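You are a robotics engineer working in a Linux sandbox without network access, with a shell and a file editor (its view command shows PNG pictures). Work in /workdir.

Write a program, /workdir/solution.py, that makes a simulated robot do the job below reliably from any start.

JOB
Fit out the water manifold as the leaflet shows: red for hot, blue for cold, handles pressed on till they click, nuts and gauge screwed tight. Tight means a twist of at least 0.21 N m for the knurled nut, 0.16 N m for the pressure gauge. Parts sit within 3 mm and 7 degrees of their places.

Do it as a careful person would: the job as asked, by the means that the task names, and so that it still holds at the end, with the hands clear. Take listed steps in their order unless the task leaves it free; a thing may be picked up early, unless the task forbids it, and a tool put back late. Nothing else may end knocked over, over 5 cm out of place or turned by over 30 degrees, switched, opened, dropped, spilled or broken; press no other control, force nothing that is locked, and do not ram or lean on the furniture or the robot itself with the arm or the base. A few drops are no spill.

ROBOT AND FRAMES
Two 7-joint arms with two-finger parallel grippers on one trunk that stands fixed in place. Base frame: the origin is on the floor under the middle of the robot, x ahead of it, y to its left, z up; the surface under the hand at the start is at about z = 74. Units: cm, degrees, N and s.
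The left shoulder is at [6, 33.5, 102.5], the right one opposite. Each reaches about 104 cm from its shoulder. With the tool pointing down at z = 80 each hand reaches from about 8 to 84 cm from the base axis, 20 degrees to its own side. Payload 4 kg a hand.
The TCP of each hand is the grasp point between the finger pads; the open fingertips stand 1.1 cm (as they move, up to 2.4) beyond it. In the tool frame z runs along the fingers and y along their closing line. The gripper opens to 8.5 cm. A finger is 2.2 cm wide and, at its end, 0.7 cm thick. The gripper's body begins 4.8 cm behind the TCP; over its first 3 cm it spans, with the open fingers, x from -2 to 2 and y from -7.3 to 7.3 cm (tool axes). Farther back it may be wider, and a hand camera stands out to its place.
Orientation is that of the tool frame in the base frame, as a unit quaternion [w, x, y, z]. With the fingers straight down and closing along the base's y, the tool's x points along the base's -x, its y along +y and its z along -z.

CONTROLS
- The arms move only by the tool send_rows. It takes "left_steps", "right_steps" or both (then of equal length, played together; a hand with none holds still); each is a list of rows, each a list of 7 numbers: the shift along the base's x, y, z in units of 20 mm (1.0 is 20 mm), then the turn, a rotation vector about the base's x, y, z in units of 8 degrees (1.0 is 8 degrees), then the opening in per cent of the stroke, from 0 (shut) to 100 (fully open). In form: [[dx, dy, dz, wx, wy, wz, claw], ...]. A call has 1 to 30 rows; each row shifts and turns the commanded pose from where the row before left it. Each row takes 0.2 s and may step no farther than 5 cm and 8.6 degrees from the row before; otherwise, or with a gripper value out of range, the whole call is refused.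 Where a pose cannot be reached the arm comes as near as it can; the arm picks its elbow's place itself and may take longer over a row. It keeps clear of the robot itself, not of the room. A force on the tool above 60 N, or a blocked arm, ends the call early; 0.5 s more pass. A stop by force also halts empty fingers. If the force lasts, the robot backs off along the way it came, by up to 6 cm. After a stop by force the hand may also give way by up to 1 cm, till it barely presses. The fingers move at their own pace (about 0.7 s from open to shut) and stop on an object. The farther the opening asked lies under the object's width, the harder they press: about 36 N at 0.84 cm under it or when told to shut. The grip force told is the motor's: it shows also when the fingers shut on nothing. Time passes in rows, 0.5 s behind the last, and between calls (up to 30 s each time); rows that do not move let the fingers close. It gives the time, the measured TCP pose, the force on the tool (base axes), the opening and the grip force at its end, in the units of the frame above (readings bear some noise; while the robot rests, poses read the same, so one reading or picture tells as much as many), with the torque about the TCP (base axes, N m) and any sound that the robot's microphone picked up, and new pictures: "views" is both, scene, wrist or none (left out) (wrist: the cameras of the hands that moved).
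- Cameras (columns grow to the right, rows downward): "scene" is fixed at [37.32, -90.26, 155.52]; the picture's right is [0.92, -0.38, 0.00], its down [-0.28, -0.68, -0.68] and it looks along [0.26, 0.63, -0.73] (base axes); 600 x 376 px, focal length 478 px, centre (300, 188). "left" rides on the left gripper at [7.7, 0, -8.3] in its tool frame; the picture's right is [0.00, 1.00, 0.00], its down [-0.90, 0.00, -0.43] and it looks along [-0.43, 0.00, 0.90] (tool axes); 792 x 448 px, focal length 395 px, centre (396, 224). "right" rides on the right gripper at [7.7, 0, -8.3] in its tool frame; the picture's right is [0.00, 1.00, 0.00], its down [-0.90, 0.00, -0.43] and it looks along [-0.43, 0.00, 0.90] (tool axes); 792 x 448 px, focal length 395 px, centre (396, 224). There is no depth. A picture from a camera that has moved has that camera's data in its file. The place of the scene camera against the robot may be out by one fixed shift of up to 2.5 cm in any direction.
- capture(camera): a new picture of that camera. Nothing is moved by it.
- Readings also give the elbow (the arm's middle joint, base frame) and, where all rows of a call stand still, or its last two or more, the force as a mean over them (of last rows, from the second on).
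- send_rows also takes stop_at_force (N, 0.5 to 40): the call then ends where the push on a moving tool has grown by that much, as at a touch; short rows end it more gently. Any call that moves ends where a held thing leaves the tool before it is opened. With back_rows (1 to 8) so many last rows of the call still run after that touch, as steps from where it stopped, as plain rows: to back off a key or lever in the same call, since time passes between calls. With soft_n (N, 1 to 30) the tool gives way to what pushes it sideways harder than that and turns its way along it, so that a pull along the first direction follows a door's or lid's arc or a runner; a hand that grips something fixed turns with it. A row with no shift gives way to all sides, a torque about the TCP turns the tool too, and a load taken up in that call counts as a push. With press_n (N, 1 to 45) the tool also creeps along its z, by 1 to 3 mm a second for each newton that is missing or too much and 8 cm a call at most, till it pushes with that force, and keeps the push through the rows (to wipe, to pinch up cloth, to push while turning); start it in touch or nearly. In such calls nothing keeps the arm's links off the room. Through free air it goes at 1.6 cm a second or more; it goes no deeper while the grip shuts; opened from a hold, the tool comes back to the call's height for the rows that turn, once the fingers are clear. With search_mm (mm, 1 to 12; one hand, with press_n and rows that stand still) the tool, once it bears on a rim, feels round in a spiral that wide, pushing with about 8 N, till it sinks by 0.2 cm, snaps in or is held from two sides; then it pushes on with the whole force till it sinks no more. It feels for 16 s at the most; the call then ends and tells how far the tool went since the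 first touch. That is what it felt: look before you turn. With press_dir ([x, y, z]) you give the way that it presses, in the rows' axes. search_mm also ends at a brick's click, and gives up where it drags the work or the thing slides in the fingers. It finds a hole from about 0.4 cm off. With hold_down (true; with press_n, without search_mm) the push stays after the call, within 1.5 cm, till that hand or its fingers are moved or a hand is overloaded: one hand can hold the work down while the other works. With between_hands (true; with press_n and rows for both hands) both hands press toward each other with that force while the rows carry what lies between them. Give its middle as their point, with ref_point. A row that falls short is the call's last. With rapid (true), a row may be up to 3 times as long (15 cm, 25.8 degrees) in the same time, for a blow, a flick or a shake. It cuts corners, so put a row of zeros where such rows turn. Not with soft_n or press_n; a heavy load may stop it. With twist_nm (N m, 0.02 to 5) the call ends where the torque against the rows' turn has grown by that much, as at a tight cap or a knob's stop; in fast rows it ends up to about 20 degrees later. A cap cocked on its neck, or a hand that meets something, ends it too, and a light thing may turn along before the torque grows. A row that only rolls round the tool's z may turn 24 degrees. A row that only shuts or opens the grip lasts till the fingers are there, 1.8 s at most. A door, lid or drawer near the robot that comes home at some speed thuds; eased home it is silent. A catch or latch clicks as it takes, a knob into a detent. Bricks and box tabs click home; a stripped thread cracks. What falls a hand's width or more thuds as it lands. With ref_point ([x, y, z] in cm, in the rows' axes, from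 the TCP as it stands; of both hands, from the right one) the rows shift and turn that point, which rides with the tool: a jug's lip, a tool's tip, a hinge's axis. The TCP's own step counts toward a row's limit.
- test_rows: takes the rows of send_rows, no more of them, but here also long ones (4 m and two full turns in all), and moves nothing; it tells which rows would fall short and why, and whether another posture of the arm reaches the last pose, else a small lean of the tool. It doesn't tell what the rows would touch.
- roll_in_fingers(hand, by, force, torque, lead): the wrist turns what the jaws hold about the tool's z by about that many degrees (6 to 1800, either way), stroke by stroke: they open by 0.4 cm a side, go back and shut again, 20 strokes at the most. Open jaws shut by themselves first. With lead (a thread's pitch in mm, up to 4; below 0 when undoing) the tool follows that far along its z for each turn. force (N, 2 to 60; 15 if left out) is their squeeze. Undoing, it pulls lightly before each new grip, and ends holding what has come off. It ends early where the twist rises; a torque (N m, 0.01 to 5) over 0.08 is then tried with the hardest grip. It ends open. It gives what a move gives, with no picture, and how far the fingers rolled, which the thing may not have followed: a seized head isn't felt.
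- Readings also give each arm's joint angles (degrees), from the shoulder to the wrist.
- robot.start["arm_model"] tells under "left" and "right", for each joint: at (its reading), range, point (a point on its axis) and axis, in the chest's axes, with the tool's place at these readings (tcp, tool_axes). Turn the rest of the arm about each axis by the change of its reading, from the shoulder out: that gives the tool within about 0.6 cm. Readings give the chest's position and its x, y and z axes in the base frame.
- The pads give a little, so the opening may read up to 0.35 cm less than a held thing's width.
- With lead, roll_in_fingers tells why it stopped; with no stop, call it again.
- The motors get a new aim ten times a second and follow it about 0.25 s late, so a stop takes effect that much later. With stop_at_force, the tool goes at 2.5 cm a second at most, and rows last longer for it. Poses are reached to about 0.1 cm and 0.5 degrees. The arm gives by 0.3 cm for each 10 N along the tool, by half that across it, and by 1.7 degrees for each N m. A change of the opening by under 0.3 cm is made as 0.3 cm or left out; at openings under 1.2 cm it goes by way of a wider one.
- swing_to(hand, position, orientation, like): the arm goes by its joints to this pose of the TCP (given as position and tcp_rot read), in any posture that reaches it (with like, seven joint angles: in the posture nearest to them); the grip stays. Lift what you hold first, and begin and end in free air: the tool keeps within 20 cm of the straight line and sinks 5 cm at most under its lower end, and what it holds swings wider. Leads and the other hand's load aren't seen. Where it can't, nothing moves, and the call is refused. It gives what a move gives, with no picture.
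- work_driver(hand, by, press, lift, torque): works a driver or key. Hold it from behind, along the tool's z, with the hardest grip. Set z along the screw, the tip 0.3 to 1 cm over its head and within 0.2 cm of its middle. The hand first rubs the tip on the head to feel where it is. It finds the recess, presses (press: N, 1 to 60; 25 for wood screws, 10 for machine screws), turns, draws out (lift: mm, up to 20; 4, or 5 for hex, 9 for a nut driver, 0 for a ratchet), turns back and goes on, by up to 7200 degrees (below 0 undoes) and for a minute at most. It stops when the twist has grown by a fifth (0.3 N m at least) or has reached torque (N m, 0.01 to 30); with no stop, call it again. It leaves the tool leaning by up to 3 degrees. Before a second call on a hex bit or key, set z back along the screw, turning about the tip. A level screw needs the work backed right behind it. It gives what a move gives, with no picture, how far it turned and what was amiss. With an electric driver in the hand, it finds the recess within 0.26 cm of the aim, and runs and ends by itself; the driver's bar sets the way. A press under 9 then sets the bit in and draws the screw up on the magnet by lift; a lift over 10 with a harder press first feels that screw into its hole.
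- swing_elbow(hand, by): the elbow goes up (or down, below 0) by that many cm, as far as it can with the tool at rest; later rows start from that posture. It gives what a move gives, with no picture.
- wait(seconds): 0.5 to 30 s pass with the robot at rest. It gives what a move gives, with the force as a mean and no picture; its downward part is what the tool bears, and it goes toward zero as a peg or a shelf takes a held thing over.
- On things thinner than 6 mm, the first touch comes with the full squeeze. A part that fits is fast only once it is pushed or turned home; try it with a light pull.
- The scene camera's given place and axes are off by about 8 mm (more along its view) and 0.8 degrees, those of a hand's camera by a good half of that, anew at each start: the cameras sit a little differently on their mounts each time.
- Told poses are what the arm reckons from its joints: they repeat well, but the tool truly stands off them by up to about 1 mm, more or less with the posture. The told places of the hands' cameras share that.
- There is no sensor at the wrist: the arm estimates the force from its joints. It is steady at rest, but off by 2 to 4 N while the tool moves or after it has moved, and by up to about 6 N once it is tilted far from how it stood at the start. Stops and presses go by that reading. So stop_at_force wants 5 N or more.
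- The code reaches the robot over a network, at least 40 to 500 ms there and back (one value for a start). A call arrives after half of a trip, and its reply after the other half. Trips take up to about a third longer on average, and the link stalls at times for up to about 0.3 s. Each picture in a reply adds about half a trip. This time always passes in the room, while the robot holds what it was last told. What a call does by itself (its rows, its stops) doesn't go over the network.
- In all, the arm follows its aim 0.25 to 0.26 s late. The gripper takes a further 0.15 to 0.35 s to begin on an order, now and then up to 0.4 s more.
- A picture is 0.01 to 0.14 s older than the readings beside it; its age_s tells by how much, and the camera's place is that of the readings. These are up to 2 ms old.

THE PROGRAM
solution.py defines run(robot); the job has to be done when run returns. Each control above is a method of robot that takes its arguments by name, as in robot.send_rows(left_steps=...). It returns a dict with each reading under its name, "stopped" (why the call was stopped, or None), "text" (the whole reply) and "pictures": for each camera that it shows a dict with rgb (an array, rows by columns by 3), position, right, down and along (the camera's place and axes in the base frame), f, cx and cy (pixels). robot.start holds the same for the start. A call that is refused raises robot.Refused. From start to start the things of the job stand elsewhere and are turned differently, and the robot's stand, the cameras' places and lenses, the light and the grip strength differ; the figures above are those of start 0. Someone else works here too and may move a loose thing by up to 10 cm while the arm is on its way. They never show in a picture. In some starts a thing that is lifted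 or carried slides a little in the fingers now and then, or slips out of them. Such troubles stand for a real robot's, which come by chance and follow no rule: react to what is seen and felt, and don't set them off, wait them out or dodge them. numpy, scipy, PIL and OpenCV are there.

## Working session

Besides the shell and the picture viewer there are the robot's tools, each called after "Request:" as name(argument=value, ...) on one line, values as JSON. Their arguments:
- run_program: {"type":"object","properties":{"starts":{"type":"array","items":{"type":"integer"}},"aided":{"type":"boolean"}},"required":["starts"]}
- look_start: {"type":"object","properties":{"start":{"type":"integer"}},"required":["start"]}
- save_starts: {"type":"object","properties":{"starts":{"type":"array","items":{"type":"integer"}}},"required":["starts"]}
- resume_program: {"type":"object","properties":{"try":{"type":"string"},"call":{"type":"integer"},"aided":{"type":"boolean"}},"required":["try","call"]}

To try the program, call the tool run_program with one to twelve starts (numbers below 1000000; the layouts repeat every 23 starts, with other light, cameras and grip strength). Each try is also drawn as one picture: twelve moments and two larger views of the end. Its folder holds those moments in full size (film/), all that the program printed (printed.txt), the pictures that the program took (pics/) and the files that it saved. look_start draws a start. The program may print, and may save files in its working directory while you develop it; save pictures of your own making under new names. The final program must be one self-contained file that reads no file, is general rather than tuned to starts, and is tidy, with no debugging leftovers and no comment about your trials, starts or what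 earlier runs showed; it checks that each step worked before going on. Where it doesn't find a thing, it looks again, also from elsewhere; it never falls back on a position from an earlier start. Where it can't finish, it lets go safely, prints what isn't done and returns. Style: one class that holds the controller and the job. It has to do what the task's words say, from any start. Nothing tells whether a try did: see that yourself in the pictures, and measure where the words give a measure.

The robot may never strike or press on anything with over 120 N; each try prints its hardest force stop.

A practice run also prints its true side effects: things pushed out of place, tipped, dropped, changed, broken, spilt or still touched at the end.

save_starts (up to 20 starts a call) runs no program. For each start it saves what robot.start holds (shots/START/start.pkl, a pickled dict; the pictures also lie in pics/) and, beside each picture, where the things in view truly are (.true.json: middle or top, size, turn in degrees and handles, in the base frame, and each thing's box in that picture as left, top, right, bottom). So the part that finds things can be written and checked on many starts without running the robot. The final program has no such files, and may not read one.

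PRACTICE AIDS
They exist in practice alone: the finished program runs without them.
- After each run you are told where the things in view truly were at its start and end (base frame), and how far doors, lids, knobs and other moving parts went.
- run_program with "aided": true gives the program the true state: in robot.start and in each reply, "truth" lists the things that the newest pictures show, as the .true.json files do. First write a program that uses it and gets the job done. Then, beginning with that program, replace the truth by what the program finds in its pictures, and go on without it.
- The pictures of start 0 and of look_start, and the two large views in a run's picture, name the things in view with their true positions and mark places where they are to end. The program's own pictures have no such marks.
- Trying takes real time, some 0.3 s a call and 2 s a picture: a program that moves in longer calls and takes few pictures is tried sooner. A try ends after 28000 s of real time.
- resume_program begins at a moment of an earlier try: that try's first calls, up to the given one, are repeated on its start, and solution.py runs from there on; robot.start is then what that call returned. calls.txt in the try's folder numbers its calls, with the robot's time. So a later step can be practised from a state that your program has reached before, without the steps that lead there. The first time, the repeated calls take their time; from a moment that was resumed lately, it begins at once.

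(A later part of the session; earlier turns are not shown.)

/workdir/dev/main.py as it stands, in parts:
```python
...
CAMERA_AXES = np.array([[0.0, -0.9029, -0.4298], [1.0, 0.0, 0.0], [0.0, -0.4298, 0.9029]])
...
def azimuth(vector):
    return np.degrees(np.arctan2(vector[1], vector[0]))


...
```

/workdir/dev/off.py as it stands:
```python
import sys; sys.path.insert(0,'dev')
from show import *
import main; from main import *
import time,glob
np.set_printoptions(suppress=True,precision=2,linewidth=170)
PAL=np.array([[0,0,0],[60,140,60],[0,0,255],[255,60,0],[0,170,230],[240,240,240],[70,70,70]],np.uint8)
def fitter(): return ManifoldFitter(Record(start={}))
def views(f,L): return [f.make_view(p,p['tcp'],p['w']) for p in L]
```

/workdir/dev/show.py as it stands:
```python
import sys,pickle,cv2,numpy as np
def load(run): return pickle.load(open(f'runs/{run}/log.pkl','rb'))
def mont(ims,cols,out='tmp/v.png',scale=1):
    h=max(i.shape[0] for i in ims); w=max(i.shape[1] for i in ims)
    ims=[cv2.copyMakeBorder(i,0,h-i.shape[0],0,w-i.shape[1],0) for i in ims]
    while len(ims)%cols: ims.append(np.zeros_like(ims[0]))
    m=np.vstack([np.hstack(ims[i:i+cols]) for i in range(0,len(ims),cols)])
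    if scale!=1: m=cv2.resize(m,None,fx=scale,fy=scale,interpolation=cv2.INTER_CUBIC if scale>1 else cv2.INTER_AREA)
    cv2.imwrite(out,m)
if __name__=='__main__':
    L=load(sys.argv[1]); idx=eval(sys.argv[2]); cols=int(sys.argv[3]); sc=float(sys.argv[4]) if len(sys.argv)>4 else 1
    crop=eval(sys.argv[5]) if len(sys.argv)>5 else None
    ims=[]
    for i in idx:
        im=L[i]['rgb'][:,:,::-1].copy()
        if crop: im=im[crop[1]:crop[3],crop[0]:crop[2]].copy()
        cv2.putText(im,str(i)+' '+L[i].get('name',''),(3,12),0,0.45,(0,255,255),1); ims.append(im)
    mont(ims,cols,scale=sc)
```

Request:
run_program(starts=[115,116,117,118,119,120,121,122,123,124,125,126], aided=true)

```text
start 115: the program ran to its end; ended at 43 s after 14 calls; force stops 0; side effects: none; picture: runs/012_start115/film.png
truly, at the start (base frame, cm): red pipe middle [55.5, -1.3, 78.1], turned -90.0 degrees; ferrule middle [63.4, -49.9, 74.5], turned -122.0 degrees; red pipe middle [65.5, -1.3, 78.1], turned -90.0 degrees; ferrule middle [82.1, -47.1, 74.5], turned 101.0 degrees; blue pipe middle [70.5, -1.3, 78.1], turned -90.0 degrees; ferrule middle [82.0, -37.5, 74.5], turned 114.0 degrees; blue pipe middle [60.5, -1.3, 78.1], turned -90.0 degrees; ferrule middle [56.4, -49.6, 74.5], turned -40.0 degrees; knurled nut middle [45.0, -0.1, 75.2], turned -54.0 degrees; red valve handle middle [50.7, -46.9, 74.8], turned 122.0 degrees; knurled nut middle [80.4, -10.1, 75.2], turned -111.0 degrees; red valve handle middle [77.5, -33.8, 74.8], turned -3.0 degrees; knurled nut middle [54.6, -21.7, 75.2], turned -166.0 degrees; blue valve handle middle [89.2, -56.9, 74.8], turned -50.0 degrees; knurled nut middle [55.8, -9.2, 75.2], turned -121.0 degrees; blue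 valve handle middle [49.6, -53.8, 74.8], turned 83.0 degrees
truly, at the end (base frame, cm): red pipe middle [55.5, -1.3, 78.1], turned -90.0 degrees; ferrule middle [63.4, -49.9, 74.5], turned -122.0 degrees; red pipe middle [65.5, -1.3, 78.1], turned -90.0 degrees; ferrule middle [82.1, -47.1, 74.5], turned 101.0 degrees; blue pipe middle [70.5, -1.3, 78.1], turned -90.0 degrees; ferrule middle [82.0, -37.5, 74.5], turned 114.0 degrees; blue pipe middle [60.5, -1.3, 78.1], turned -90.0 degrees; ferrule middle [56.4, -49.6, 74.5], turned -40.0 degrees; knurled nut middle [45.0, -0.1, 75.2], turned -54.0 degrees; red valve handle middle [50.7, -46.9, 74.8], turned 122.0 degrees; knurled nut middle [80.4, -10.1, 75.2], turned -111.0 degrees; red valve handle middle [77.5, -33.8, 74.8], turned -3.0 degrees; knurled nut middle [54.6, -21.7, 75.2], turned -166.0 degrees; blue valve handle middle [89.2, -56.9, 74.8], turned -50.0 degrees; knurled nut middle [55.8, -9.2, 75.2], turned -121.0 degrees; blue valve handle middle [49.6, -53.8, 74.8], turned 83.0 degrees
1.8 [31.9, 54.98, 107.97] [-12.0, 3.6, 31.2, 97.0, -2.2, 79.7, -136.8] None
10.4 [ 44.97 -40.03 105.97] [-15.4, 12.5, -6.1, 89.8, 1.2, 77.9, 9.1] None
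[ 62.25 -29.25  74.  ] 0.0 1.3220406
42.9 [-11.4, 51.7, -38.8, 54.3, 29.9, 82.3, -159.5]

start 116: the program ran to its end; ended at 42 s after 14 calls; force stops 0; side effects: none; picture: runs/012_start116/film.png
truly, at the start (base frame, cm): red pipe middle [50.5, 3.7, 78.1], turned -90.0 degrees; ferrule middle [42.1, -41.6, 74.5], turned 13.0 degrees; red pipe middle [60.5, 3.7, 78.1], turned -90.0 degrees; ferrule middle [52.5, -44.0, 74.5], turned -36.0 degrees; blue pipe middle [65.5, 3.7, 78.1], turned -90.0 degrees; ferrule middle [66.3, -44.5, 74.5], turned 70.0 degrees; blue pipe middle [55.5, 3.7, 78.1], turned -90.0 degrees; ferrule middle [50.2, -19.8, 74.5], turned 45.0 degrees; knurled nut middle [56.6, 10.9, 75.2], turned -39.0 degrees; red valve handle middle [87.9, -49.5, 74.8], turned -86.0 degrees; knurled nut middle [50.4, -38.1, 75.2], turned 159.0 degrees; red valve handle middle [72.7, -48.3, 74.8], turned -72.0 degrees; knurled nut middle [73.8, -34.2, 75.2], turned 103.0 degrees; blue valve handle middle [42.3, -53.8, 74.8], turned 10.0 degrees; knurled nut middle [73.2, -23.9, 75.2], turned 160.0 degrees; blue valve handle middle [56.4, -48.4, 74.8], turned 89.0 degrees
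truly, at the end (base frame, cm): red pipe middle [50.5, 3.7, 78.1], turned -90.0 degrees; ferrule middle [42.1, -41.6, 74.5], turned 13.0 degrees; red pipe middle [60.5, 3.7, 78.1], turned -90.0 degrees; ferrule middle [52.5, -44.0, 74.5], turned -36.0 degrees; blue pipe middle [65.5, 3.7, 78.1], turned -90.0 degrees; ferrule middle [66.3, -44.5, 74.5], turned 70.0 degrees; blue pipe middle [55.5, 3.7, 78.1], turned -90.0 degrees; ferrule middle [50.2, -19.8, 74.5], turned 45.0 degrees; knurled nut middle [56.6, 10.9, 75.2], turned -39.0 degrees; knurled nut middle [50.4, -38.1, 75.2], turned 159.0 degrees; red valve handle middle [72.7, -48.3, 74.8], turned -72.0 degrees; knurled nut middle [73.8, -34.2, 75.2], turned 103.0 degrees; blue valve handle middle [42.3, -53.8, 74.8], turned 10.0 degrees; knurled nut middle [73.2, -23.9, 75.2], turned 160.0 degrees; blue valve handle middle [56.4, -48.4, 74.8], turned 89.0 degrees; pressure gauge middle [77.5, 5.0, 76.3], turned -174.0 degrees
2.0 [32.0, 54.97, 107.98] [-13.2, 4.1, 29.8, 96.5, -2.2, 80.2, -136.7] None
10.7 [ 45.   -40.02 105.98] [-14.4, 12.4, -5.1, 89.8, 1.1, 77.8, 9.2] None
[ 58.25 -24.25  74.  ] 0.0 1.1509651
42.1 [23.4, 43.0, 30.5, 66.8, -21.2, 75.2, -134.3]

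start 117: the program ran to its end; ended at 57 s after 14 calls; force stops 0; side effects: none; picture: runs/012_start117/film.png
truly, at the start (base frame, cm): red pipe middle [50.5, 3.7, 78.1], turned -90.0 degrees; ferrule middle [43.6, -28.6, 74.5], turned 35.0 degrees; red pipe middle [60.5, 3.7, 78.1], turned -90.0 degrees; ferrule middle [50.0, -35.1, 74.5], turned -120.0 degrees; blue pipe middle [65.5, 3.7, 78.1], turned -90.0 degrees; ferrule middle [74.2, -40.4, 74.5], turned -62.0 degrees; blue pipe middle [55.5, 3.7, 78.1], turned -90.0 degrees; ferrule middle [53.2, -50.8, 74.5], turned 75.0 degrees; knurled nut middle [45.2, -15.2, 75.2], turned -77.0 degrees; red valve handle middle [49.3, -41.3, 74.8], turned 48.0 degrees; knurled nut middle [57.7, 10.4, 75.2], turned 97.0 degrees; red valve handle middle [37.0, -42.0, 74.8], turned -163.0 degrees; knurled nut middle [73.4, -34.1, 75.2], turned 68.0 degrees; blue valve handle middle [62.2, -47.8, 74.8], turned -75.0 degrees; knurled nut middle [67.4, 10.3, 75.2], turned 16.0 degrees; blue valve handle middle [70.5, -47.8, 74.8], turned 133.0 degrees
truly, at the end (base frame, cm): red pipe middle [50.5, 3.7, 78.1], turned -90.0 degrees; ferrule middle [43.6, -28.6, 74.5], turned 35.0 degrees; red pipe middle [60.5, 3.7, 78.1], turned -90.0 degrees; ferrule middle [50.0, -35.1, 74.5], turned -120.0 degrees; blue pipe middle [65.5, 3.7, 78.1], turned -90.0 degrees; ferrule middle [74.2, -40.4, 74.5], turned -62.0 degrees; blue pipe middle [55.5, 3.7, 78.1], turned -90.0 degrees; ferrule middle [53.2, -50.8, 74.5], turned 75.0 degrees; knurled nut middle [45.2, -15.2, 75.2], turned -77.0 degrees; red valve handle middle [49.3, -41.3, 74.8], turned 48.0 degrees; knurled nut middle [57.7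, 10.4, 75.2], turned 97.0 degrees; red valve handle middle [37.0, -42.0, 74.8], turned -163.0 degrees; knurled nut middle [73.4, -34.1, 75.2], turned 68.0 degrees; blue valve handle middle [62.2, -47.8, 74.8], turned -75.0 degrees; knurled nut middle [67.4, 10.3, 75.2], turned 16.0 degrees; blue valve handle middle [70.5, -47.8, 74.8], turned 133.0 degrees
14.4 [31.98, 55.01, 108.02] [-10.8, 4.0, 32.4, 96.5, -2.2, 80.2, -136.3] None
23.1 [ 45.01 -39.97 106.02] [-14.6, 12.4, -5.5, 89.8, 1.3, 77.8, 9.0] None
[ 58. -24.  74.] 0.0 1.1673088
56.6 [14.5, 41.3, 11.3, 66.0, -7.6, 73.6, -143.9]

start 118: the program ran to its end; ended at 46 s after 14 calls; force stops 0; side effects: none; picture: runs/012_start118/film.png
truly, at the start (base frame, cm): red pipe middle [55.5, 8.7, 78.1], turned -90.0 degrees; ferrule middle [54.0, -38.2, 74.5], turned 64.0 degrees; red pipe middle [65.5, 8.7, 78.1], turned -90.0 degrees; ferrule middle [48.5, -40.8, 74.5], turned -61.0 degrees; blue pipe middle [70.5, 8.7, 78.1], turned -90.0 degrees; ferrule middle [54.1, -14.8, 74.5], turned -130.0 degrees; blue pipe middle [60.5, 8.7, 78.1], turned -90.0 degrees; ferrule middle [60.1, -39.5, 74.5], turned 151.0 degrees; knurled nut middle [49.0, -8.9, 75.2], turned 155.0 degrees; red valve handle middle [35.1, -41.1, 74.8], turned -101.0 degrees; knurled nut middle [79.9, -23.5, 75.2], turned -77.0 degrees; red valve handle middle [78.9, -40.1, 74.8], turned -82.0 degrees; knurled nut middle [80.4, 0.4, 75.2], turned 16.0 degrees; blue valve handle middle [67.8, -38.2, 74.8], turned 160.0 degrees; knurled nut middle [47.5, 6.9, 75.2], turned -29.0 degrees; blue valve handle middle [65.3, -45.3, 74.8], turned -72.0 degrees
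truly, at the end (base frame, cm): red pipe middle [55.5, 8.7, 78.1], turned -90.0 degrees; ferrule middle [54.0, -38.2, 74.5], turned 64.0 degrees; red pipe middle [65.5, 8.7, 78.1], turned -90.0 degrees; ferrule middle [48.5, -40.8, 74.5], turned -61.0 degrees; blue pipe middle [70.5, 8.7, 78.1], turned -90.0 degrees; ferrule middle [54.1, -14.8, 74.5], turned -130.0 degrees; blue pipe middle [60.5, 8.7, 78.1], turned -90.0 degrees; ferrule middle [60.1, -39.5, 74.5], turned 151.0 degrees; knurled nut middle [49.0, -8.9, 75.2], turned 155.0 degrees; red valve handle middle [35.1, -41.1, 74.8], turned -101.0 degrees; knurled nut middle [79.9, -23.5, 75.2], turned -77.0 degrees; red valve handle middle [78.9, -40.1, 74.8], turned -82.0 degrees; knurled nut middle [80.4, 0.4, 75.2], turned 16.0 degrees; blue valve handle middle [67.8, -38.2, 74.8], turned 160.0 degrees; knurled nut middle [47.5, 6.9, 75.2], turned -29.0 degrees; blue valve handle middle [65.3, -45.3, 74.8], turned -72.0 degrees
1.9 [31.96, 55.0, 108.0] [-12.9, 3.9, 30.1, 96.6, -2.0, 80.1, -136.7] None
9.4 [ 45.01 -40.03 105.98] [-17.2, 12.7, -8.6, 89.7, 1.8, 77.9, 8.4] None
[ 62.75 -19.75  74.  ] 0.0 0.9485557
45.7 [22.8, 50.8, 29.2, 50.2, -22.4, 83.3, -140.7]

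start 119: the program ran to its end; ended at 41 s after 14 calls; force stops 0; side effects: none; picture: runs/012_start119/film.png
truly, at the start (base frame, cm): red pipe middle [50.5, 3.7, 78.1], turned -90.0 degrees; ferrule middle [54.2, -42.8, 74.5], turned 14.0 degrees; red pipe middle [60.5, 3.7, 78.1], turned -90.0 degrees; ferrule middle [66.5, -48.6, 74.5], turned -165.0 degrees; blue pipe middle [65.5, 3.7, 78.1], turned -90.0 degrees; ferrule middle [47.1, -22.2, 74.5], turned 3.0 degrees; blue pipe middle [55.5, 3.7, 78.1], turned -90.0 degrees; ferrule middle [48.2, -36.6, 74.5], turned -66.0 degrees; knurled nut middle [42.4, -16.7, 75.2], turned -22.0 degrees; red valve handle middle [60.8, -42.7, 74.8], turned 102.0 degrees; knurled nut middle [74.8, -3.8, 75.2], turned -38.0 degrees; red valve handle middle [74.3, -40.7, 74.8], turned -63.0 degrees; knurled nut middle [61.7, 10.1, 75.2], turned 172.0 degrees; blue valve handle middle [79.2, -52.1, 74.8], turned 90.0 degrees; knurled nut middle [46.9, -27.1, 75.2], turned 159.0 degrees; blue valve handle middle [40.2, -40.5, 74.8], turned -135.0 degrees
truly, at the end (base frame, cm): red pipe middle [50.5, 3.7, 78.1], turned -90.0 degrees; ferrule middle [54.2, -42.8, 74.5], turned 14.0 degrees; red pipe middle [60.5, 3.7, 78.1], turned -90.0 degrees; ferrule middle [66.5, -48.6, 74.5], turned -165.0 degrees; blue pipe middle [65.5, 3.7, 78.1], turned -90.0 degrees; blue pipe middle [55.5, 3.7, 78.1], turned -90.0 degrees; ferrule middle [48.2, -36.6, 74.5], turned -66.0 degrees; knurled nut middle [42.4, -16.7, 75.2], turned -22.0 degrees; knurled nut middle [74.8, -3.8, 75.2], turned -38.0 degrees; red valve handle middle [74.3, -40.7, 74.8], turned -63.0 degrees; knurled nut middle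 [61.7, 10.1, 75.2], turned 172.0 degrees; knurled nut middle [46.9, -27.1, 75.2], turned 159.0 degrees; blue valve handle middle [40.2, -40.5, 74.8], turned -135.0 degrees; pressure gauge middle [75.7, -10.7, 76.3], turned -94.0 degrees; manifold leaflet middle [89.6, -23.5, 87.3], turned -90.0 degrees; leg socket middle [50.5, 65.8, 75.8], turned -90.0 degrees
2.1 [31.94, 54.97, 107.97] [-11.4, 3.9, 31.8, 96.7, -2.2, 80.1, -136.4] None
11.0 [ 45.01 -40.02 105.97] [-14.1, 12.6, -4.8, 89.7, 1.1, 78.1, 9.1] None
[ 58. -24.  74.] 0.0 1.1981748
40.4 [22.6, 42.5, 28.0, 66.7, -19.1, 75.0, -135.9]

start 120: the program ran to its end; ended at 41 s after 14 calls; force stops 0; side effects: none; picture: runs/012_start120/film.png
truly, at the start (base frame, cm): red pipe middle [55.5, 3.7, 78.1], turned -90.0 degrees; ferrule middle [59.1, -42.1, 74.5], turned 62.0 degrees; red pipe middle [65.5, 3.7, 78.1], turned -90.0 degrees; ferrule middle [43.5, -26.2, 74.5], turned 167.0 degrees; blue pipe middle [70.5, 3.7, 78.1], turned -90.0 degrees; ferrule middle [53.0, -12.9, 74.5], turned 21.0 degrees; blue pipe middle [60.5, 3.7, 78.1], turned -90.0 degrees; ferrule middle [72.0, -45.9, 74.5], turned -116.0 degrees; knurled nut middle [43.0, -2.4, 75.2], turned 63.0 degrees; red valve handle middle [49.7, -46.3, 74.8], turned -19.0 degrees; knurled nut middle [76.3, 11.1, 75.2], turned 115.0 degrees; red valve handle middle [47.9, -34.0, 74.8], turned -153.0 degrees; knurled nut middle [54.2, -27.7, 75.2], turned -89.0 degrees; blue valve handle middle [67.6, -51.9, 74.8], turned -149.0 degrees; knurled nut middle [81.2, -16.9, 75.2], turned 98.0 degrees; blue valve handle middle [79.1, -41.4, 74.8], turned -166.0 degrees
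truly, at the end (base frame, cm): red pipe middle [55.5, 3.7, 78.1], turned -90.0 degrees; ferrule middle [59.1, -42.1, 74.5], turned 62.0 degrees; red pipe middle [65.5, 3.7, 78.1], turned -90.0 degrees; ferrule middle [43.5, -26.2, 74.5], turned 167.0 degrees; blue pipe middle [70.5, 3.7, 78.1], turned -90.0 degrees; ferrule middle [53.0, -12.9, 74.5], turned 21.0 degrees; blue pipe middle [60.5, 3.7, 78.1], turned -90.0 degrees; ferrule middle [72.0, -45.9, 74.5], turned -116.0 degrees; knurled nut middle [43.0, -2.4, 75.2], turned 63.0 degrees; red valve handle middle [49.7, -46.3, 74.8], turned -19.0 degrees; knurled nut middle [76.3, 11.1, 75.2], turned 115.0 degrees; red valve handle middle [47.9, -34.0, 74.8], turned -153.0 degrees; knurled nut middle [54.2, -27.7, 75.2], turned -89.0 degrees; blue valve handle middle [67.6, -51.9, 74.8], turned -149.0 degrees; knurled nut middle [81.2, -16.9, 75.2], turned 98.0 degrees; blue valve handle middle [79.1, -41.4, 74.8], turned -166.0 degrees
2.0 [31.9, 55.01, 107.97] [-13.2, 3.7, 29.9, 96.9, -2.2, 79.8, -136.4] None
10.7 [ 44.98 -40.03 105.98] [-14.8, 12.5, -5.7, 89.8, 1.4, 77.8, 8.9] None
[ 63.25 -24.5   74.  ] 0.0 1.2862847
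40.5 [21.1, 51.4, 35.6, 51.0, -26.8, 84.1, -134.1]

start 121: the program ran to its end; ended at 49 s after 14 calls; force stops 0; side effects: none; picture: runs/012_start121/film.png
truly, at the start (base frame, cm): red pipe middle [55.5, 8.7, 78.1], turned -90.0 degrees; ferrule middle [58.6, -38.3, 74.5], turned -8.0 degrees; red pipe middle [65.5, 8.7, 78.1], turned -90.0 degrees; ferrule middle [89.9, -44.3, 74.5], turned -47.0 degrees; blue pipe middle [70.5, 8.7, 78.1], turned -90.0 degrees; ferrule middle [80.1, -6.0, 74.5], turned 127.0 degrees; blue pipe middle [60.5, 8.7, 78.1], turned -90.0 degrees; ferrule middle [55.8, -18.5, 74.5], turned -164.0 degrees; knurled nut middle [54.2, -26.5, 75.2], turned -71.0 degrees; red valve handle middle [42.4, -28.4, 74.8], turned -87.0 degrees; knurled nut middle [49.6, -15.9, 75.2], turned 5.0 degrees; red valve handle middle [74.2, -38.8, 74.8], turned -162.0 degrees; knurled nut middle [67.7, 3.9, 75.2], turned -32.0 degrees; blue valve handle middle [65.3, -39.1, 74.8], turned -172.0 degrees; knurled nut middle [49.3, 8.9, 75.2], turned 169.0 degrees; blue valve handle middle [77.5, -49.3, 74.8], turned 32.0 degrees
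truly, at the end (base frame, cm): red pipe middle [55.5, 8.7, 78.1], turned -90.0 degrees; ferrule middle [58.6, -38.3, 74.5], turned -8.0 degrees; red pipe middle [65.5, 8.7, 78.1], turned -90.0 degrees; ferrule middle [89.9, -44.3, 74.5], turned -47.0 degrees; blue pipe middle [70.5, 8.7, 78.1], turned -90.0 degrees; ferrule middle [80.1, -6.0, 74.5], turned 127.0 degrees; blue pipe middle [60.5, 8.7, 78.1], turned -90.0 degrees; ferrule middle [55.8, -18.5, 74.5], turned -164.0 degrees; knurled nut middle [54.2, -26.5, 75.2], turned -71.0 degrees; red valve handle middle [42.4, -28.4, 74.8], turned -87.0 degrees; knurled nut middle [49.6, -15.9, 75.2], turned 5.0 degrees; red valve handle middle [74.2, -38.8, 74.8], turned -162.0 degrees; knurled nut middle [67.7, 3.9, 75.2], turned -32.0 degrees; blue valve handle middle [65.3, -39.1, 74.8], turned -172.0 degrees; knurled nut middle [49.3, 8.9, 75.2], turned 169.0 degrees; blue valve handle middle [77.5, -49.3, 74.8], turned 32.0 degrees
14.8 [32.01, 55.02, 108.01] [-11.7, 3.8, 31.2, 96.8, -1.9, 79.8, -136.8] None
22.1 [ 45.03 -40.01 105.99] [-13.9, 12.4, -4.6, 89.9, 1.1, 77.7, 9.2] None
[ 63.25 -20.    74.  ] 0.0 1.0923116
48.6 [16.4, 50.3, 13.0, 48.2, -10.2, 82.4, -146.4]

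start 122: the program ran to its end; ended at 51 s after 14 calls; force stops 0; side effects: none; picture: runs/012_start122/film.png
truly, at the start (base frame, cm): red pipe middle [50.5, 13.7, 78.1], turned -90.0 degrees; ferrule middle [49.6, -5.0, 74.5], turned -173.0 degrees; red pipe middle [60.5, 13.7, 78.1], turned -90.0 degrees; ferrule middle [49.1, -23.7, 74.5], turned 64.0 degrees; blue pipe middle [65.5, 13.7, 78.1], turned -90.0 degrees; ferrule middle [65.0, -44.0, 74.5], turned 144.0 degrees; blue pipe middle [55.5, 13.7, 78.1], turned -90.0 degrees; ferrule middle [44.1, -28.0, 74.5], turned -42.0 degrees; knurled nut middle [40.0, -7.0, 75.2], turned 56.0 degrees; red valve handle middle [52.7, -29.5, 74.8], turned 62.0 degrees; knurled nut middle [83.5, 14.6, 75.2], turned 31.0 degrees; red valve handle middle [61.7, -34.4, 74.8], turned -23.0 degrees; knurled nut middle [44.9, 6.3, 75.2], turned 102.0 degrees; blue valve handle middle [73.0, -40.4, 74.8], turned -9.0 degrees; knurled nut middle [66.7, 8.2, 75.2], turned 13.0 degrees; blue valve handle middle [75.7, -23.8, 74.8], turned -135.0 degrees
truly, at the end (base frame, cm): red pipe middle [50.5, 13.7, 78.1], turned -90.0 degrees; ferrule middle [49.6, -5.0, 74.5], turned -173.0 degrees; red pipe middle [60.5, 13.7, 78.1], turned -90.0 degrees; ferrule middle [49.1, -23.7, 74.5], turned 64.0 degrees; blue pipe middle [65.5, 13.7, 78.1], turned -90.0 degrees; ferrule middle [65.0, -44.0, 74.5], turned 144.0 degrees; blue pipe middle [55.5, 13.7, 78.1], turned -90.0 degrees; ferrule middle [44.1, -28.0, 74.5], turned -42.0 degrees; knurled nut middle [40.0, -7.0, 75.2], turned 56.0 degrees; red valve handle middle [52.7, -29.5, 74.8], turned 62.0 degrees; knurled nut middle [83.5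, 14.6, 75.2], turned 31.0 degrees; red valve handle middle [61.7, -34.4, 74.8], turned -23.0 degrees; knurled nut middle [44.9, 6.3, 75.2], turned 102.0 degrees; blue valve handle middle [73.0, -40.4, 74.8], turned -9.0 degrees; knurled nut middle [66.7, 8.2, 75.2], turned 13.0 degrees; blue valve handle middle [75.7, -23.8, 74.8], turned -135.0 degrees
14.8 [32.01, 55.03, 108.01] [-12.1, 3.9, 31.1, 96.6, -2.3, 80.0, -136.3] None
22.2 [ 45.01 -40.02 106.03] [-17.0, 12.7, -8.4, 89.6, 2.0, 78.0, 8.3] None
[ 58.25 -14.75  74.  ] 0.0 0.78438365
50.5 [29.9, 45.6, 27.5, 60.8, -20.1, 77.5, -145.4]

start 123: the program ran to its end; ended at 46 s after 14 calls; force stops 0; side effects: none; picture: runs/012_start123/film.png
truly, at the start (base frame, cm): red pipe middle [60.5, -1.3, 78.1], turned -90.0 degrees; ferrule middle [74.3, -52.4, 74.5], turned -3.0 degrees; red pipe middle [70.5, -1.3, 78.1], turned -90.0 degrees; ferrule middle [55.4, -48.7, 74.5], turned -49.0 degrees; blue pipe middle [75.5, -1.3, 78.1], turned -90.0 degrees; ferrule middle [81.8, -46.3, 74.5], turned 95.0 degrees; blue pipe middle [65.5, -1.3, 78.1], turned -90.0 degrees; ferrule middle [68.3, -60.9, 74.5], turned 134.0 degrees; knurled nut middle [58.3, -11.0, 75.2], turned -62.0 degrees; red valve handle middle [42.1, -51.1, 74.8], turned -73.0 degrees; knurled nut middle [66.6, -8.4, 75.2], turned 70.0 degrees; red valve handle middle [65.8, -48.4, 74.8], turned -167.0 degrees; knurled nut middle [53.0, 1.8, 75.2], turned 35.0 degrees; blue valve handle middle [61.8, -41.9, 74.8], turned -127.0 degrees; knurled nut middle [57.0, -16.8, 75.2], turned 114.0 degrees; blue valve handle middle [56.0, -27.5, 74.8], turned 107.0 degrees
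truly, at the end (base frame, cm): red pipe middle [60.5, -1.3, 78.1], turned -90.0 degrees; ferrule middle [74.3, -52.4, 74.5], turned -3.0 degrees; red pipe middle [70.5, -1.3, 78.1], turned -90.0 degrees; ferrule middle [55.4, -48.7, 74.5], turned -49.0 degrees; blue pipe middle [75.5, -1.3, 78.1], turned -90.0 degrees; ferrule middle [81.8, -46.3, 74.5], turned 95.0 degrees; blue pipe middle [65.5, -1.3, 78.1], turned -90.0 degrees; ferrule middle [68.3, -60.9, 74.5], turned 134.0 degrees; knurled nut middle [58.3, -11.0, 75.2], turned -62.0 degrees; red valve handle middle [42.1, -51.1, 74.8], turned -73.0 degrees; knurled nut middle [66.6, -8.4, 75.2], turned 70.0 degrees; red valve handle middle [65.8, -48.4, 74.8], turned -167.0 degrees; knurled nut middle [53.0, 1.8, 75.2], turned 35.0 degrees; blue valve handle middle [61.8, -41.9, 74.8], turned -127.0 degrees; knurled nut middle [57.0, -16.8, 75.2], turned 114.0 degrees; blue valve handle middle [56.0, -27.5, 74.8], turned 107.0 degrees
14.2 [32.0, 54.96, 107.98] [-11.1, 3.9, 31.8, 96.7, -2.0, 80.0, -136.7] None
21.8 [ 45.04 -39.97 105.96] [-13.5, 12.3, -4.2, 90.0, 1.0, 77.6, 9.4] None
[ 68.25 -28.75  74.  ] 0.0 1.3558127
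46.1 [-12.9, 67.4, 8.4, 2.4, -8.4, 109.1, -1.1]

start 124: the program ran to its end; ended at 53 s after 14 calls; force stops 0; side effects: none; picture: runs/012_start124/film.png
truly, at the start (base frame, cm): red pipe middle [55.5, 3.7, 78.1], turned -90.0 degrees; ferrule middle [61.5, -50.2, 74.5], turned 43.0 degrees; red pipe middle [65.5, 3.7, 78.1], turned -90.0 degrees; ferrule middle [46.0, -35.9, 74.5], turned 7.0 degrees; blue pipe middle [70.5, 3.7, 78.1], turned -90.0 degrees; ferrule middle [79.9, -13.3, 74.5], turned -170.0 degrees; blue pipe middle [60.5, 3.7, 78.1], turned -90.0 degrees; ferrule middle [52.6, -24.7, 74.5], turned 156.0 degrees; knurled nut middle [41.2, -7.8, 75.2], turned 55.0 degrees; red valve handle middle [56.2, -17.4, 74.8], turned 64.0 degrees; knurled nut middle [49.3, 3.2, 75.2], turned -23.0 degrees; red valve handle middle [63.8, -44.6, 74.8], turned -19.0 degrees; knurled nut middle [67.9, 10.7, 75.2], turned -118.0 degrees; blue valve handle middle [80.5, -29.8, 74.8], turned -38.0 degrees; knurled nut middle [79.1, -4.7, 75.2], turned 99.0 degrees; blue valve handle middle [50.3, -33.3, 74.8], turned 168.0 degrees
truly, at the end (base frame, cm): red pipe middle [55.5, 3.7, 78.1], turned -90.0 degrees; ferrule middle [61.5, -50.2, 74.5], turned 43.0 degrees; red pipe middle [65.5, 3.7, 78.1], turned -90.0 degrees; ferrule middle [46.0, -35.9, 74.5], turned 7.0 degrees; blue pipe middle [70.5, 3.7, 78.1], turned -90.0 degrees; ferrule middle [79.9, -13.3, 74.5], turned -170.0 degrees; blue pipe middle [60.5, 3.7, 78.1], turned -90.0 degrees; ferrule middle [52.6, -24.7, 74.5], turned 156.0 degrees; knurled nut middle [41.2, -7.8, 75.2], turned 55.0 degrees; red valve handle middle [56.2, -17.4, 74.8], turned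 64.0 degrees; knurled nut middle [49.3, 3.2, 75.2], turned -23.0 degrees; red valve handle middle [63.8, -44.6, 74.8], turned -19.0 degrees; knurled nut middle [67.9, 10.7, 75.2], turned -118.0 degrees; blue valve handle middle [80.5, -29.8, 74.8], turned -38.0 degrees; knurled nut middle [79.1, -4.7, 75.2], turned 99.0 degrees; blue valve handle middle [50.3, -33.3, 74.8], turned 168.0 degrees
14.8 [32.04, 54.97, 107.97] [-11.1, 3.9, 31.8, 96.8, -2.0, 79.8, -136.8] None
23.0 [ 44.99 -40.05 106.06] [-13.4, 12.4, -3.7, 89.7, 0.8, 78.1, 9.7] None
[ 62.75 -24.75  74.  ] 0.0 1.2973535
52.7 [33.0, 67.3, 90.7, 54.0, -71.7, 103.5, -116.8]

start 125: the program ran to its end; ended at 58 s after 14 calls; force stops 0; side effects: none; picture: runs/012_start125/film.png
truly, at the start (base frame, cm): red pipe middle [55.5, 3.7, 78.1], turned -90.0 degrees; ferrule middle [55.8, -43.4, 74.5], turned -158.0 degrees; red pipe middle [65.5, 3.7, 78.1], turned -90.0 degrees; ferrule middle [50.2, -40.3, 74.5], turned 66.0 degrees; blue pipe middle [70.5, 3.7, 78.1], turned -90.0 degrees; ferrule middle [79.2, -29.7, 74.5], turned 132.0 degrees; blue pipe middle [60.5, 3.7, 78.1], turned -90.0 degrees; ferrule middle [74.2, -44.4, 74.5], turned -100.0 degrees; knurled nut middle [51.3, -12.8, 75.2], turned 93.0 degrees; red valve handle middle [78.2, -47.7, 74.8], turned 178.0 degrees; knurled nut middle [78.3, -5.3, 75.2], turned 98.0 degrees; red valve handle middle [68.5, -53.9, 74.8], turned 30.0 degrees; knurled nut middle [62.2, -3.3, 75.2], turned -31.0 degrees; blue valve handle middle [61.5, -44.7, 74.8], turned 22.0 degrees; knurled nut middle [51.4, -19.3, 75.2], turned 157.0 degrees; blue valve handle middle [56.0, -50.6, 74.8], turned 178.0 degrees
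truly, at the end (base frame, cm): red pipe middle [55.5, 3.7, 78.1], turned -90.0 degrees; ferrule middle [55.8, -43.4, 74.5], turned -158.0 degrees; red pipe middle [65.5, 3.7, 78.1], turned -90.0 degrees; ferrule middle [50.2, -40.3, 74.5], turned 66.0 degrees; blue pipe middle [70.5, 3.7, 78.1], turned -90.0 degrees; ferrule middle [79.2, -29.7, 74.5], turned 132.0 degrees; blue pipe middle [60.5, 3.7, 78.1], turned -90.0 degrees; ferrule middle [74.2, -44.4, 74.5], turned -100.0 degrees; knurled nut middle [51.3, -12.8, 75.2], turned 93.0 degrees; red valve handle middle [78.2, -47.7, 74.8], turned 178.0 degrees; knurled nut middle [78.3, -5.3, 75.2], turned 98.0 degrees; red valve handle middle [68.5, -53.9, 74.8], turned 30.0 degrees; knurled nut middle [62.2, -3.3, 75.2], turned -31.0 degrees; blue valve handle middle [61.5, -44.7, 74.8], turned 22.0 degrees; knurled nut middle [51.4, -19.3, 75.2], turned 157.0 degrees; blue valve handle middle [56.0, -50.6, 74.8], turned 178.0 degrees
15.0 [31.95, 55.01, 108.0] [-9.1, 3.9, 34.1, 96.8, -2.1, 80.0, -136.3] None
24.1 [ 44.92 -40.01 106.01] [-13.1, 12.2, -3.6, 90.0, 1.0, 77.8, 9.4] None
[ 63.   -24.25  74.  ] 0.0 1.314268
57.9 [14.2, 49.2, 16.5, 50.8, -12.8, 81.7, -141.5]

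start 126: the program ran to its end; ended at 54 s after 14 calls; force stops 0; side effects: none; picture: runs/012_start126/film.png
truly, at the start (base frame, cm): red pipe middle [50.5, 3.7, 78.1], turned -90.0 degrees; ferrule middle [47.4, -26.9, 74.5], turned -119.0 degrees; red pipe middle [60.5, 3.7, 78.1], turned -90.0 degrees; ferrule middle [49.6, -46.0, 74.5], turned -23.0 degrees; blue pipe middle [65.5, 3.7, 78.1], turned -90.0 degrees; ferrule middle [44.3, -21.6, 74.5], turned -16.0 degrees; blue pipe middle [55.5, 3.7, 78.1], turned -90.0 degrees; ferrule middle [54.5, -44.1, 74.5], turned 162.0 degrees; knurled nut middle [55.8, 11.8, 75.2], turned -81.0 degrees; red valve handle middle [73.4, -19.5, 74.8], turned -23.0 degrees; knurled nut middle [35.6, -13.3, 75.2], turned 13.0 degrees; red valve handle middle [56.5, -50.2, 74.8], turned 14.0 degrees; knurled nut middle [73.6, -4.6, 75.2], turned 80.0 degrees; blue valve handle middle [50.3, -18.5, 74.8], turned 178.0 degrees; knurled nut middle [46.7, -2.9, 75.2], turned 84.0 degrees; blue valve handle middle [68.7, -46.8, 74.8], turned -79.0 degrees
truly, at the end (base frame, cm): red pipe middle [50.5, 3.7, 78.1], turned -90.0 degrees; ferrule middle [47.4, -26.9, 74.5], turned -119.0 degrees; red pipe middle [60.5, 3.7, 78.1], turned -90.0 degrees; ferrule middle [49.6, -46.0, 74.5], turned -23.0 degrees; blue pipe middle [65.5, 3.7, 78.1], turned -90.0 degrees; ferrule middle [44.3, -21.6, 74.5], turned -16.0 degrees; blue pipe middle [55.5, 3.7, 78.1], turned -90.0 degrees; ferrule middle [54.5, -44.1, 74.5], turned 162.0 degrees; knurled nut middle [55.8, 11.8, 75.2], turned -81.0 degrees; red valve handle middle [73.4, -19.5, 74.8], turned -23.0 degrees; knurled nut middle [35.6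, -13.3, 75.2], turned 13.0 degrees; red valve handle middle [56.5, -50.2, 74.8], turned 14.0 degrees; knurled nut middle [73.6, -4.6, 75.2], turned 80.0 degrees; blue valve handle middle [50.3, -18.5, 74.8], turned 178.0 degrees; knurled nut middle [46.7, -2.9, 75.2], turned 84.0 degrees; blue valve handle middle [68.7, -46.8, 74.8], turned -79.0 degrees
14.5 [32.04, 54.99, 108.03] [-7.3, 4.0, 35.8, 96.7, -2.1, 80.1, -136.3] None
22.7 [ 45.01 -40.03 105.99] [-12.6, 12.3, -2.8, 89.9, 0.7, 77.8, 9.6] None
[ 57.75 -24.75  74.  ] 0.0 1.1536604
53.9 [30.5, 45.9, 47.1, 68.1, -32.4, 78.8, -126.6]
```

```bash
cd /workdir
cat > tmp/t2.py <<'E'
exec(open('dev/off.py').read())
L=load('012_start115'); print([len(p['truth'] or []) for p in L]); print(L[6]['truth'][0])
names=set()
for s in range(115,127):
    for p in load(f'012_start{s}'):
        for t in p['truth'] or []: names.add((t['name'],tuple(t['size']) if 'leaflet' in t['name'] else ''))
print(names)
L=load('012_start122'); mont([p['rgb'][:,:,::-1] for p in L[8:12]],2)
E
python3 tmp/t2.py
```

```text
[16, 16, 16, 16, 16, 16, 16, 16, 16, 16, 16, 16]
{'name': 'red pipe', 'centre': [55.5, -1.3, 78.1], 'size': [1.6, 1.6, 7.0], 'yaw': -90.0, 'tilt': 0, 'foot_top_z': [74.6, 81.6]}
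{('manifold leaflet', (42.0, 19.3, 26.5)), ('blue pipe', ''), ('red pipe', ''), ('leg socket', ''), ('ferrule', ''), ('blue valve handle', ''), ('pressure gauge', ''), ('knurled nut', ''), ('red valve handle', '')}
```

View /workdir/tmp/v.png

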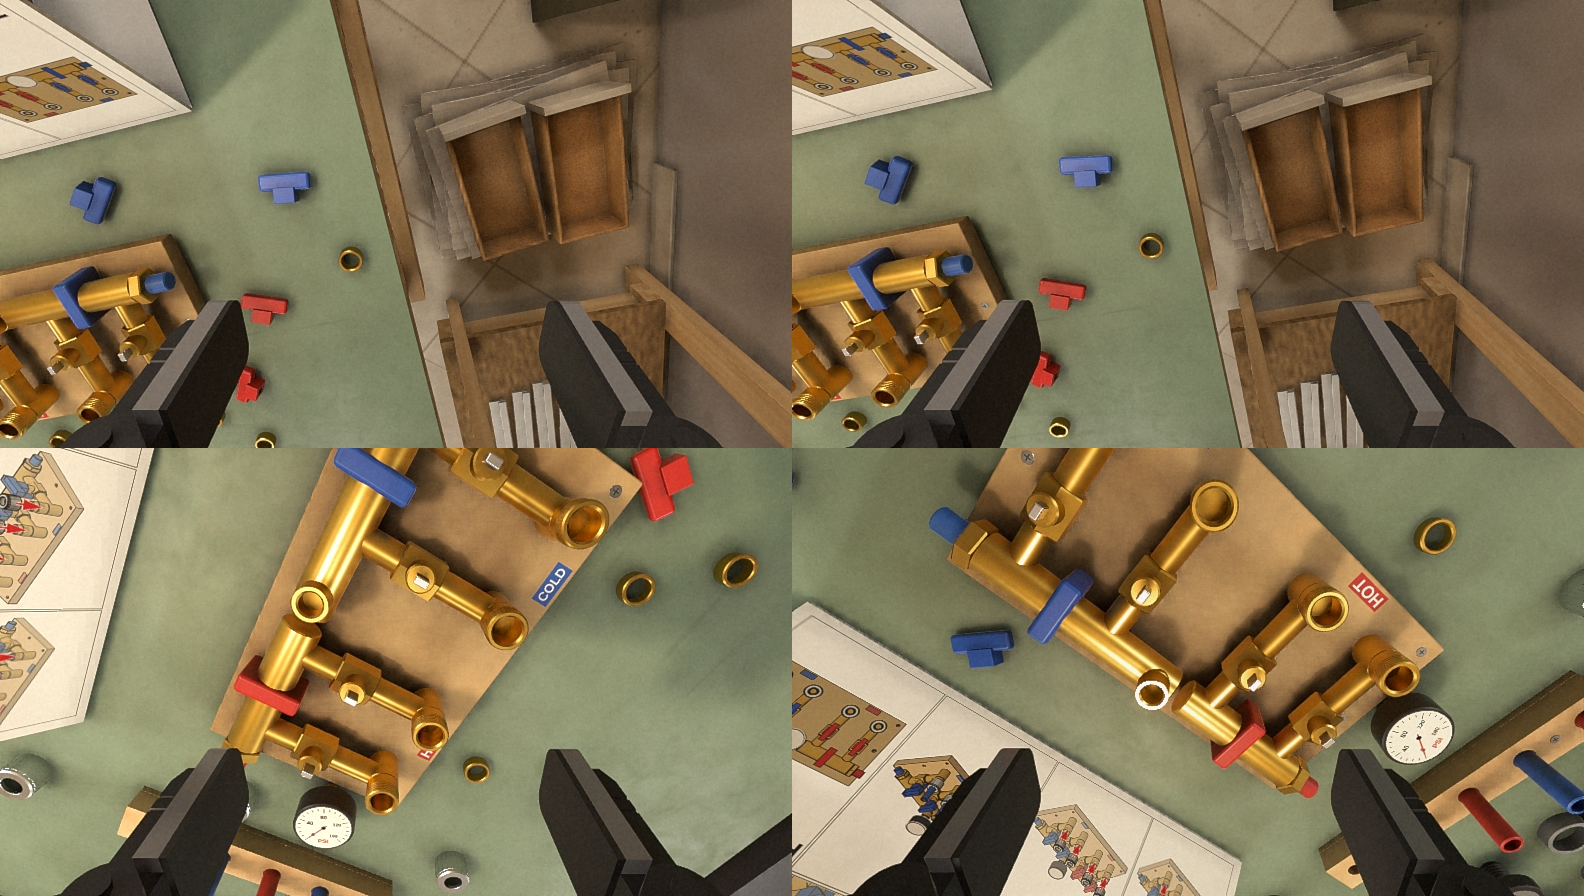

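```bash
cd /workdir; cat > tmp/t2.py <<'E'
exec(open('dev/off.py').read())
for s in (122,124,115):
    for p in load(f'012_start{s}'):
        R=np.stack([p['right'],p['down'],p['along']],1)@CAMERA_AXES.T
        print(s,p['tcp'].round(0),round(azimuth(R[:,1])-90)%360,np.round(p['J']))
E
python3 tmp/t2.py; cut -c1-220 runs/012_start122/calls.txt
```

```text
122 [ 38. -45.  99.] 160 [-25.  -7.  -3. 129.  -2.  32.   4.]
122 [ 58. -50.  99.] 162 [-21.  19.  -3.  99.   2.  37.  -1.]
122 [ 76. -53.  99.] 164 [-17.  43.  -2.  58.   1.  54.  -0.]
122 [ 76. -52.  99.] 165 [-16.  64.  -1.  10.   1.  98.   0.]
122 [ 76. -52.  99.] 165 [-15.  66.  -0.   5.   0. 101.   0.]
122 [ 76. -52.  99.] 165 [-15.  66.  -0.   4.  -0. 102.   1.]
122 [ 75. -51.  99.] 166 [-15.  67.   1.   2.  -1. 105.   1.]
122 [ 74. -50.  99.] 167 [-14.  67.   2.   2.  -2. 107.   1.]
122 [ 74. -50.  99.] 167 [-14.  67.   2.   2.  -2. 108.   2.]
122 [ 73. -49.  99.] 169 [-14.  67.   2.   3.  -2. 108.   2.]
122 [ 63. -15.  94.] 120 [ 22.  44.  10.  59.  -7.  77. -74.]
122 [ 63. -15.  94.] 40 [  30.   46.   28.   61.  -20.   78. -145.]
124 [ 38. -45.  99.] 160 [-20.  -7.   0. 130.  -0.  32.   1.]
124 [ 58. -50.  99.] 162 [-20.  19.  -2.  99.   0.  37.   1.]
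124 [ 76. -54.  99.] 164 [-17.  43.  -1.  58.  -0.  54.   1.]
124 [ 76. -52.  99.] 165 [-15.  64.   1.  10.  -0.  98.   0.]
124 [ 76. -52.  99.] 165 [-15.  67.   1.   2.  -1. 103.   1.]
124 [ 76. -52.  99.] 165 [-15.  68.   1.   1.  -1. 104.   1.]
124 [ 75. -51.  99.] 166 [-15.  68.   1.   1.  -1. 105.   1.]
124 [ 74. -51.  99.] 167 [-14.  67.   1.   3.  -1. 106.   1.]
124 [ 74. -50.  99.] 167 [-14.  67.   2.   2.  -2. 107.   2.]
124 [ 74. -49.  99.] 169 [-14.  66.   2.   4.  -2. 107.   3.]
124 [ 68. -25.  94.] 120 [ 33.  66.  89.  54. -70. 102. -37.]
124 [ 68. -25.  94.] 40 [  33.   67.   91.   54.  -72.  104. -117.]
115 [ 38. -45.  99.] 160 [-23.  -7.  -1. 129.  -1.  32.   2.]
115 [ 58. -50.  99.] 162 [-20.  19.  -1.  99.   0.  36.   0.]
115 [ 76. -54.  99.] 164 [-17.  43.  -0.  57.   0.  55.   0.]
115 [ 76. -52.  99.] 165 [-15.  64.   1.  10.  -1.  98.   1.]
115 [ 76. -52.  99.] 166 [-15.  67.   2.   2.  -1. 103.   1.]
115 [ 76. -52.  99.] 166 [-15.  67.   3.   2.  -3. 104.   1.]
115 [ 75. -51.  99.] 166 [-15.  67.   4.   3.  -3. 105.   1.]
115 [ 74. -50.  99.] 167 [-14.  67.   6.   3.  -5. 107.   2.]
115 [ 74. -50.  99.] 168 [-14.  67.   7.   2.  -6. 108.   2.]
115 [ 67. -29.  94.] 200 [-18.  60. -67.  54.  54.  91. -10.]
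115 [ 67. -29.  94.] 120 [-15.  56. -53.  54.  41.  86. -85.]
115 [ 67. -29.  94.] 40 [ -11.   52.  -39.   54.   30.   82. -160.]
1 14.8 s swing_to
2 22.2 s swing_to
3 24.4 s send_rows
4 28.0 s send_rows
5 31.9 s send_rows
6 33.8 s send_rows
7 35.1 s send_rows
8 36.5 s send_rows
9 37.8 s send_rows
10 39.2 s send_rows
11 41.7 s send_rows
12 43.5 s send_rows
13 46.8 s send_rows
14 50.5 s send_rows
```

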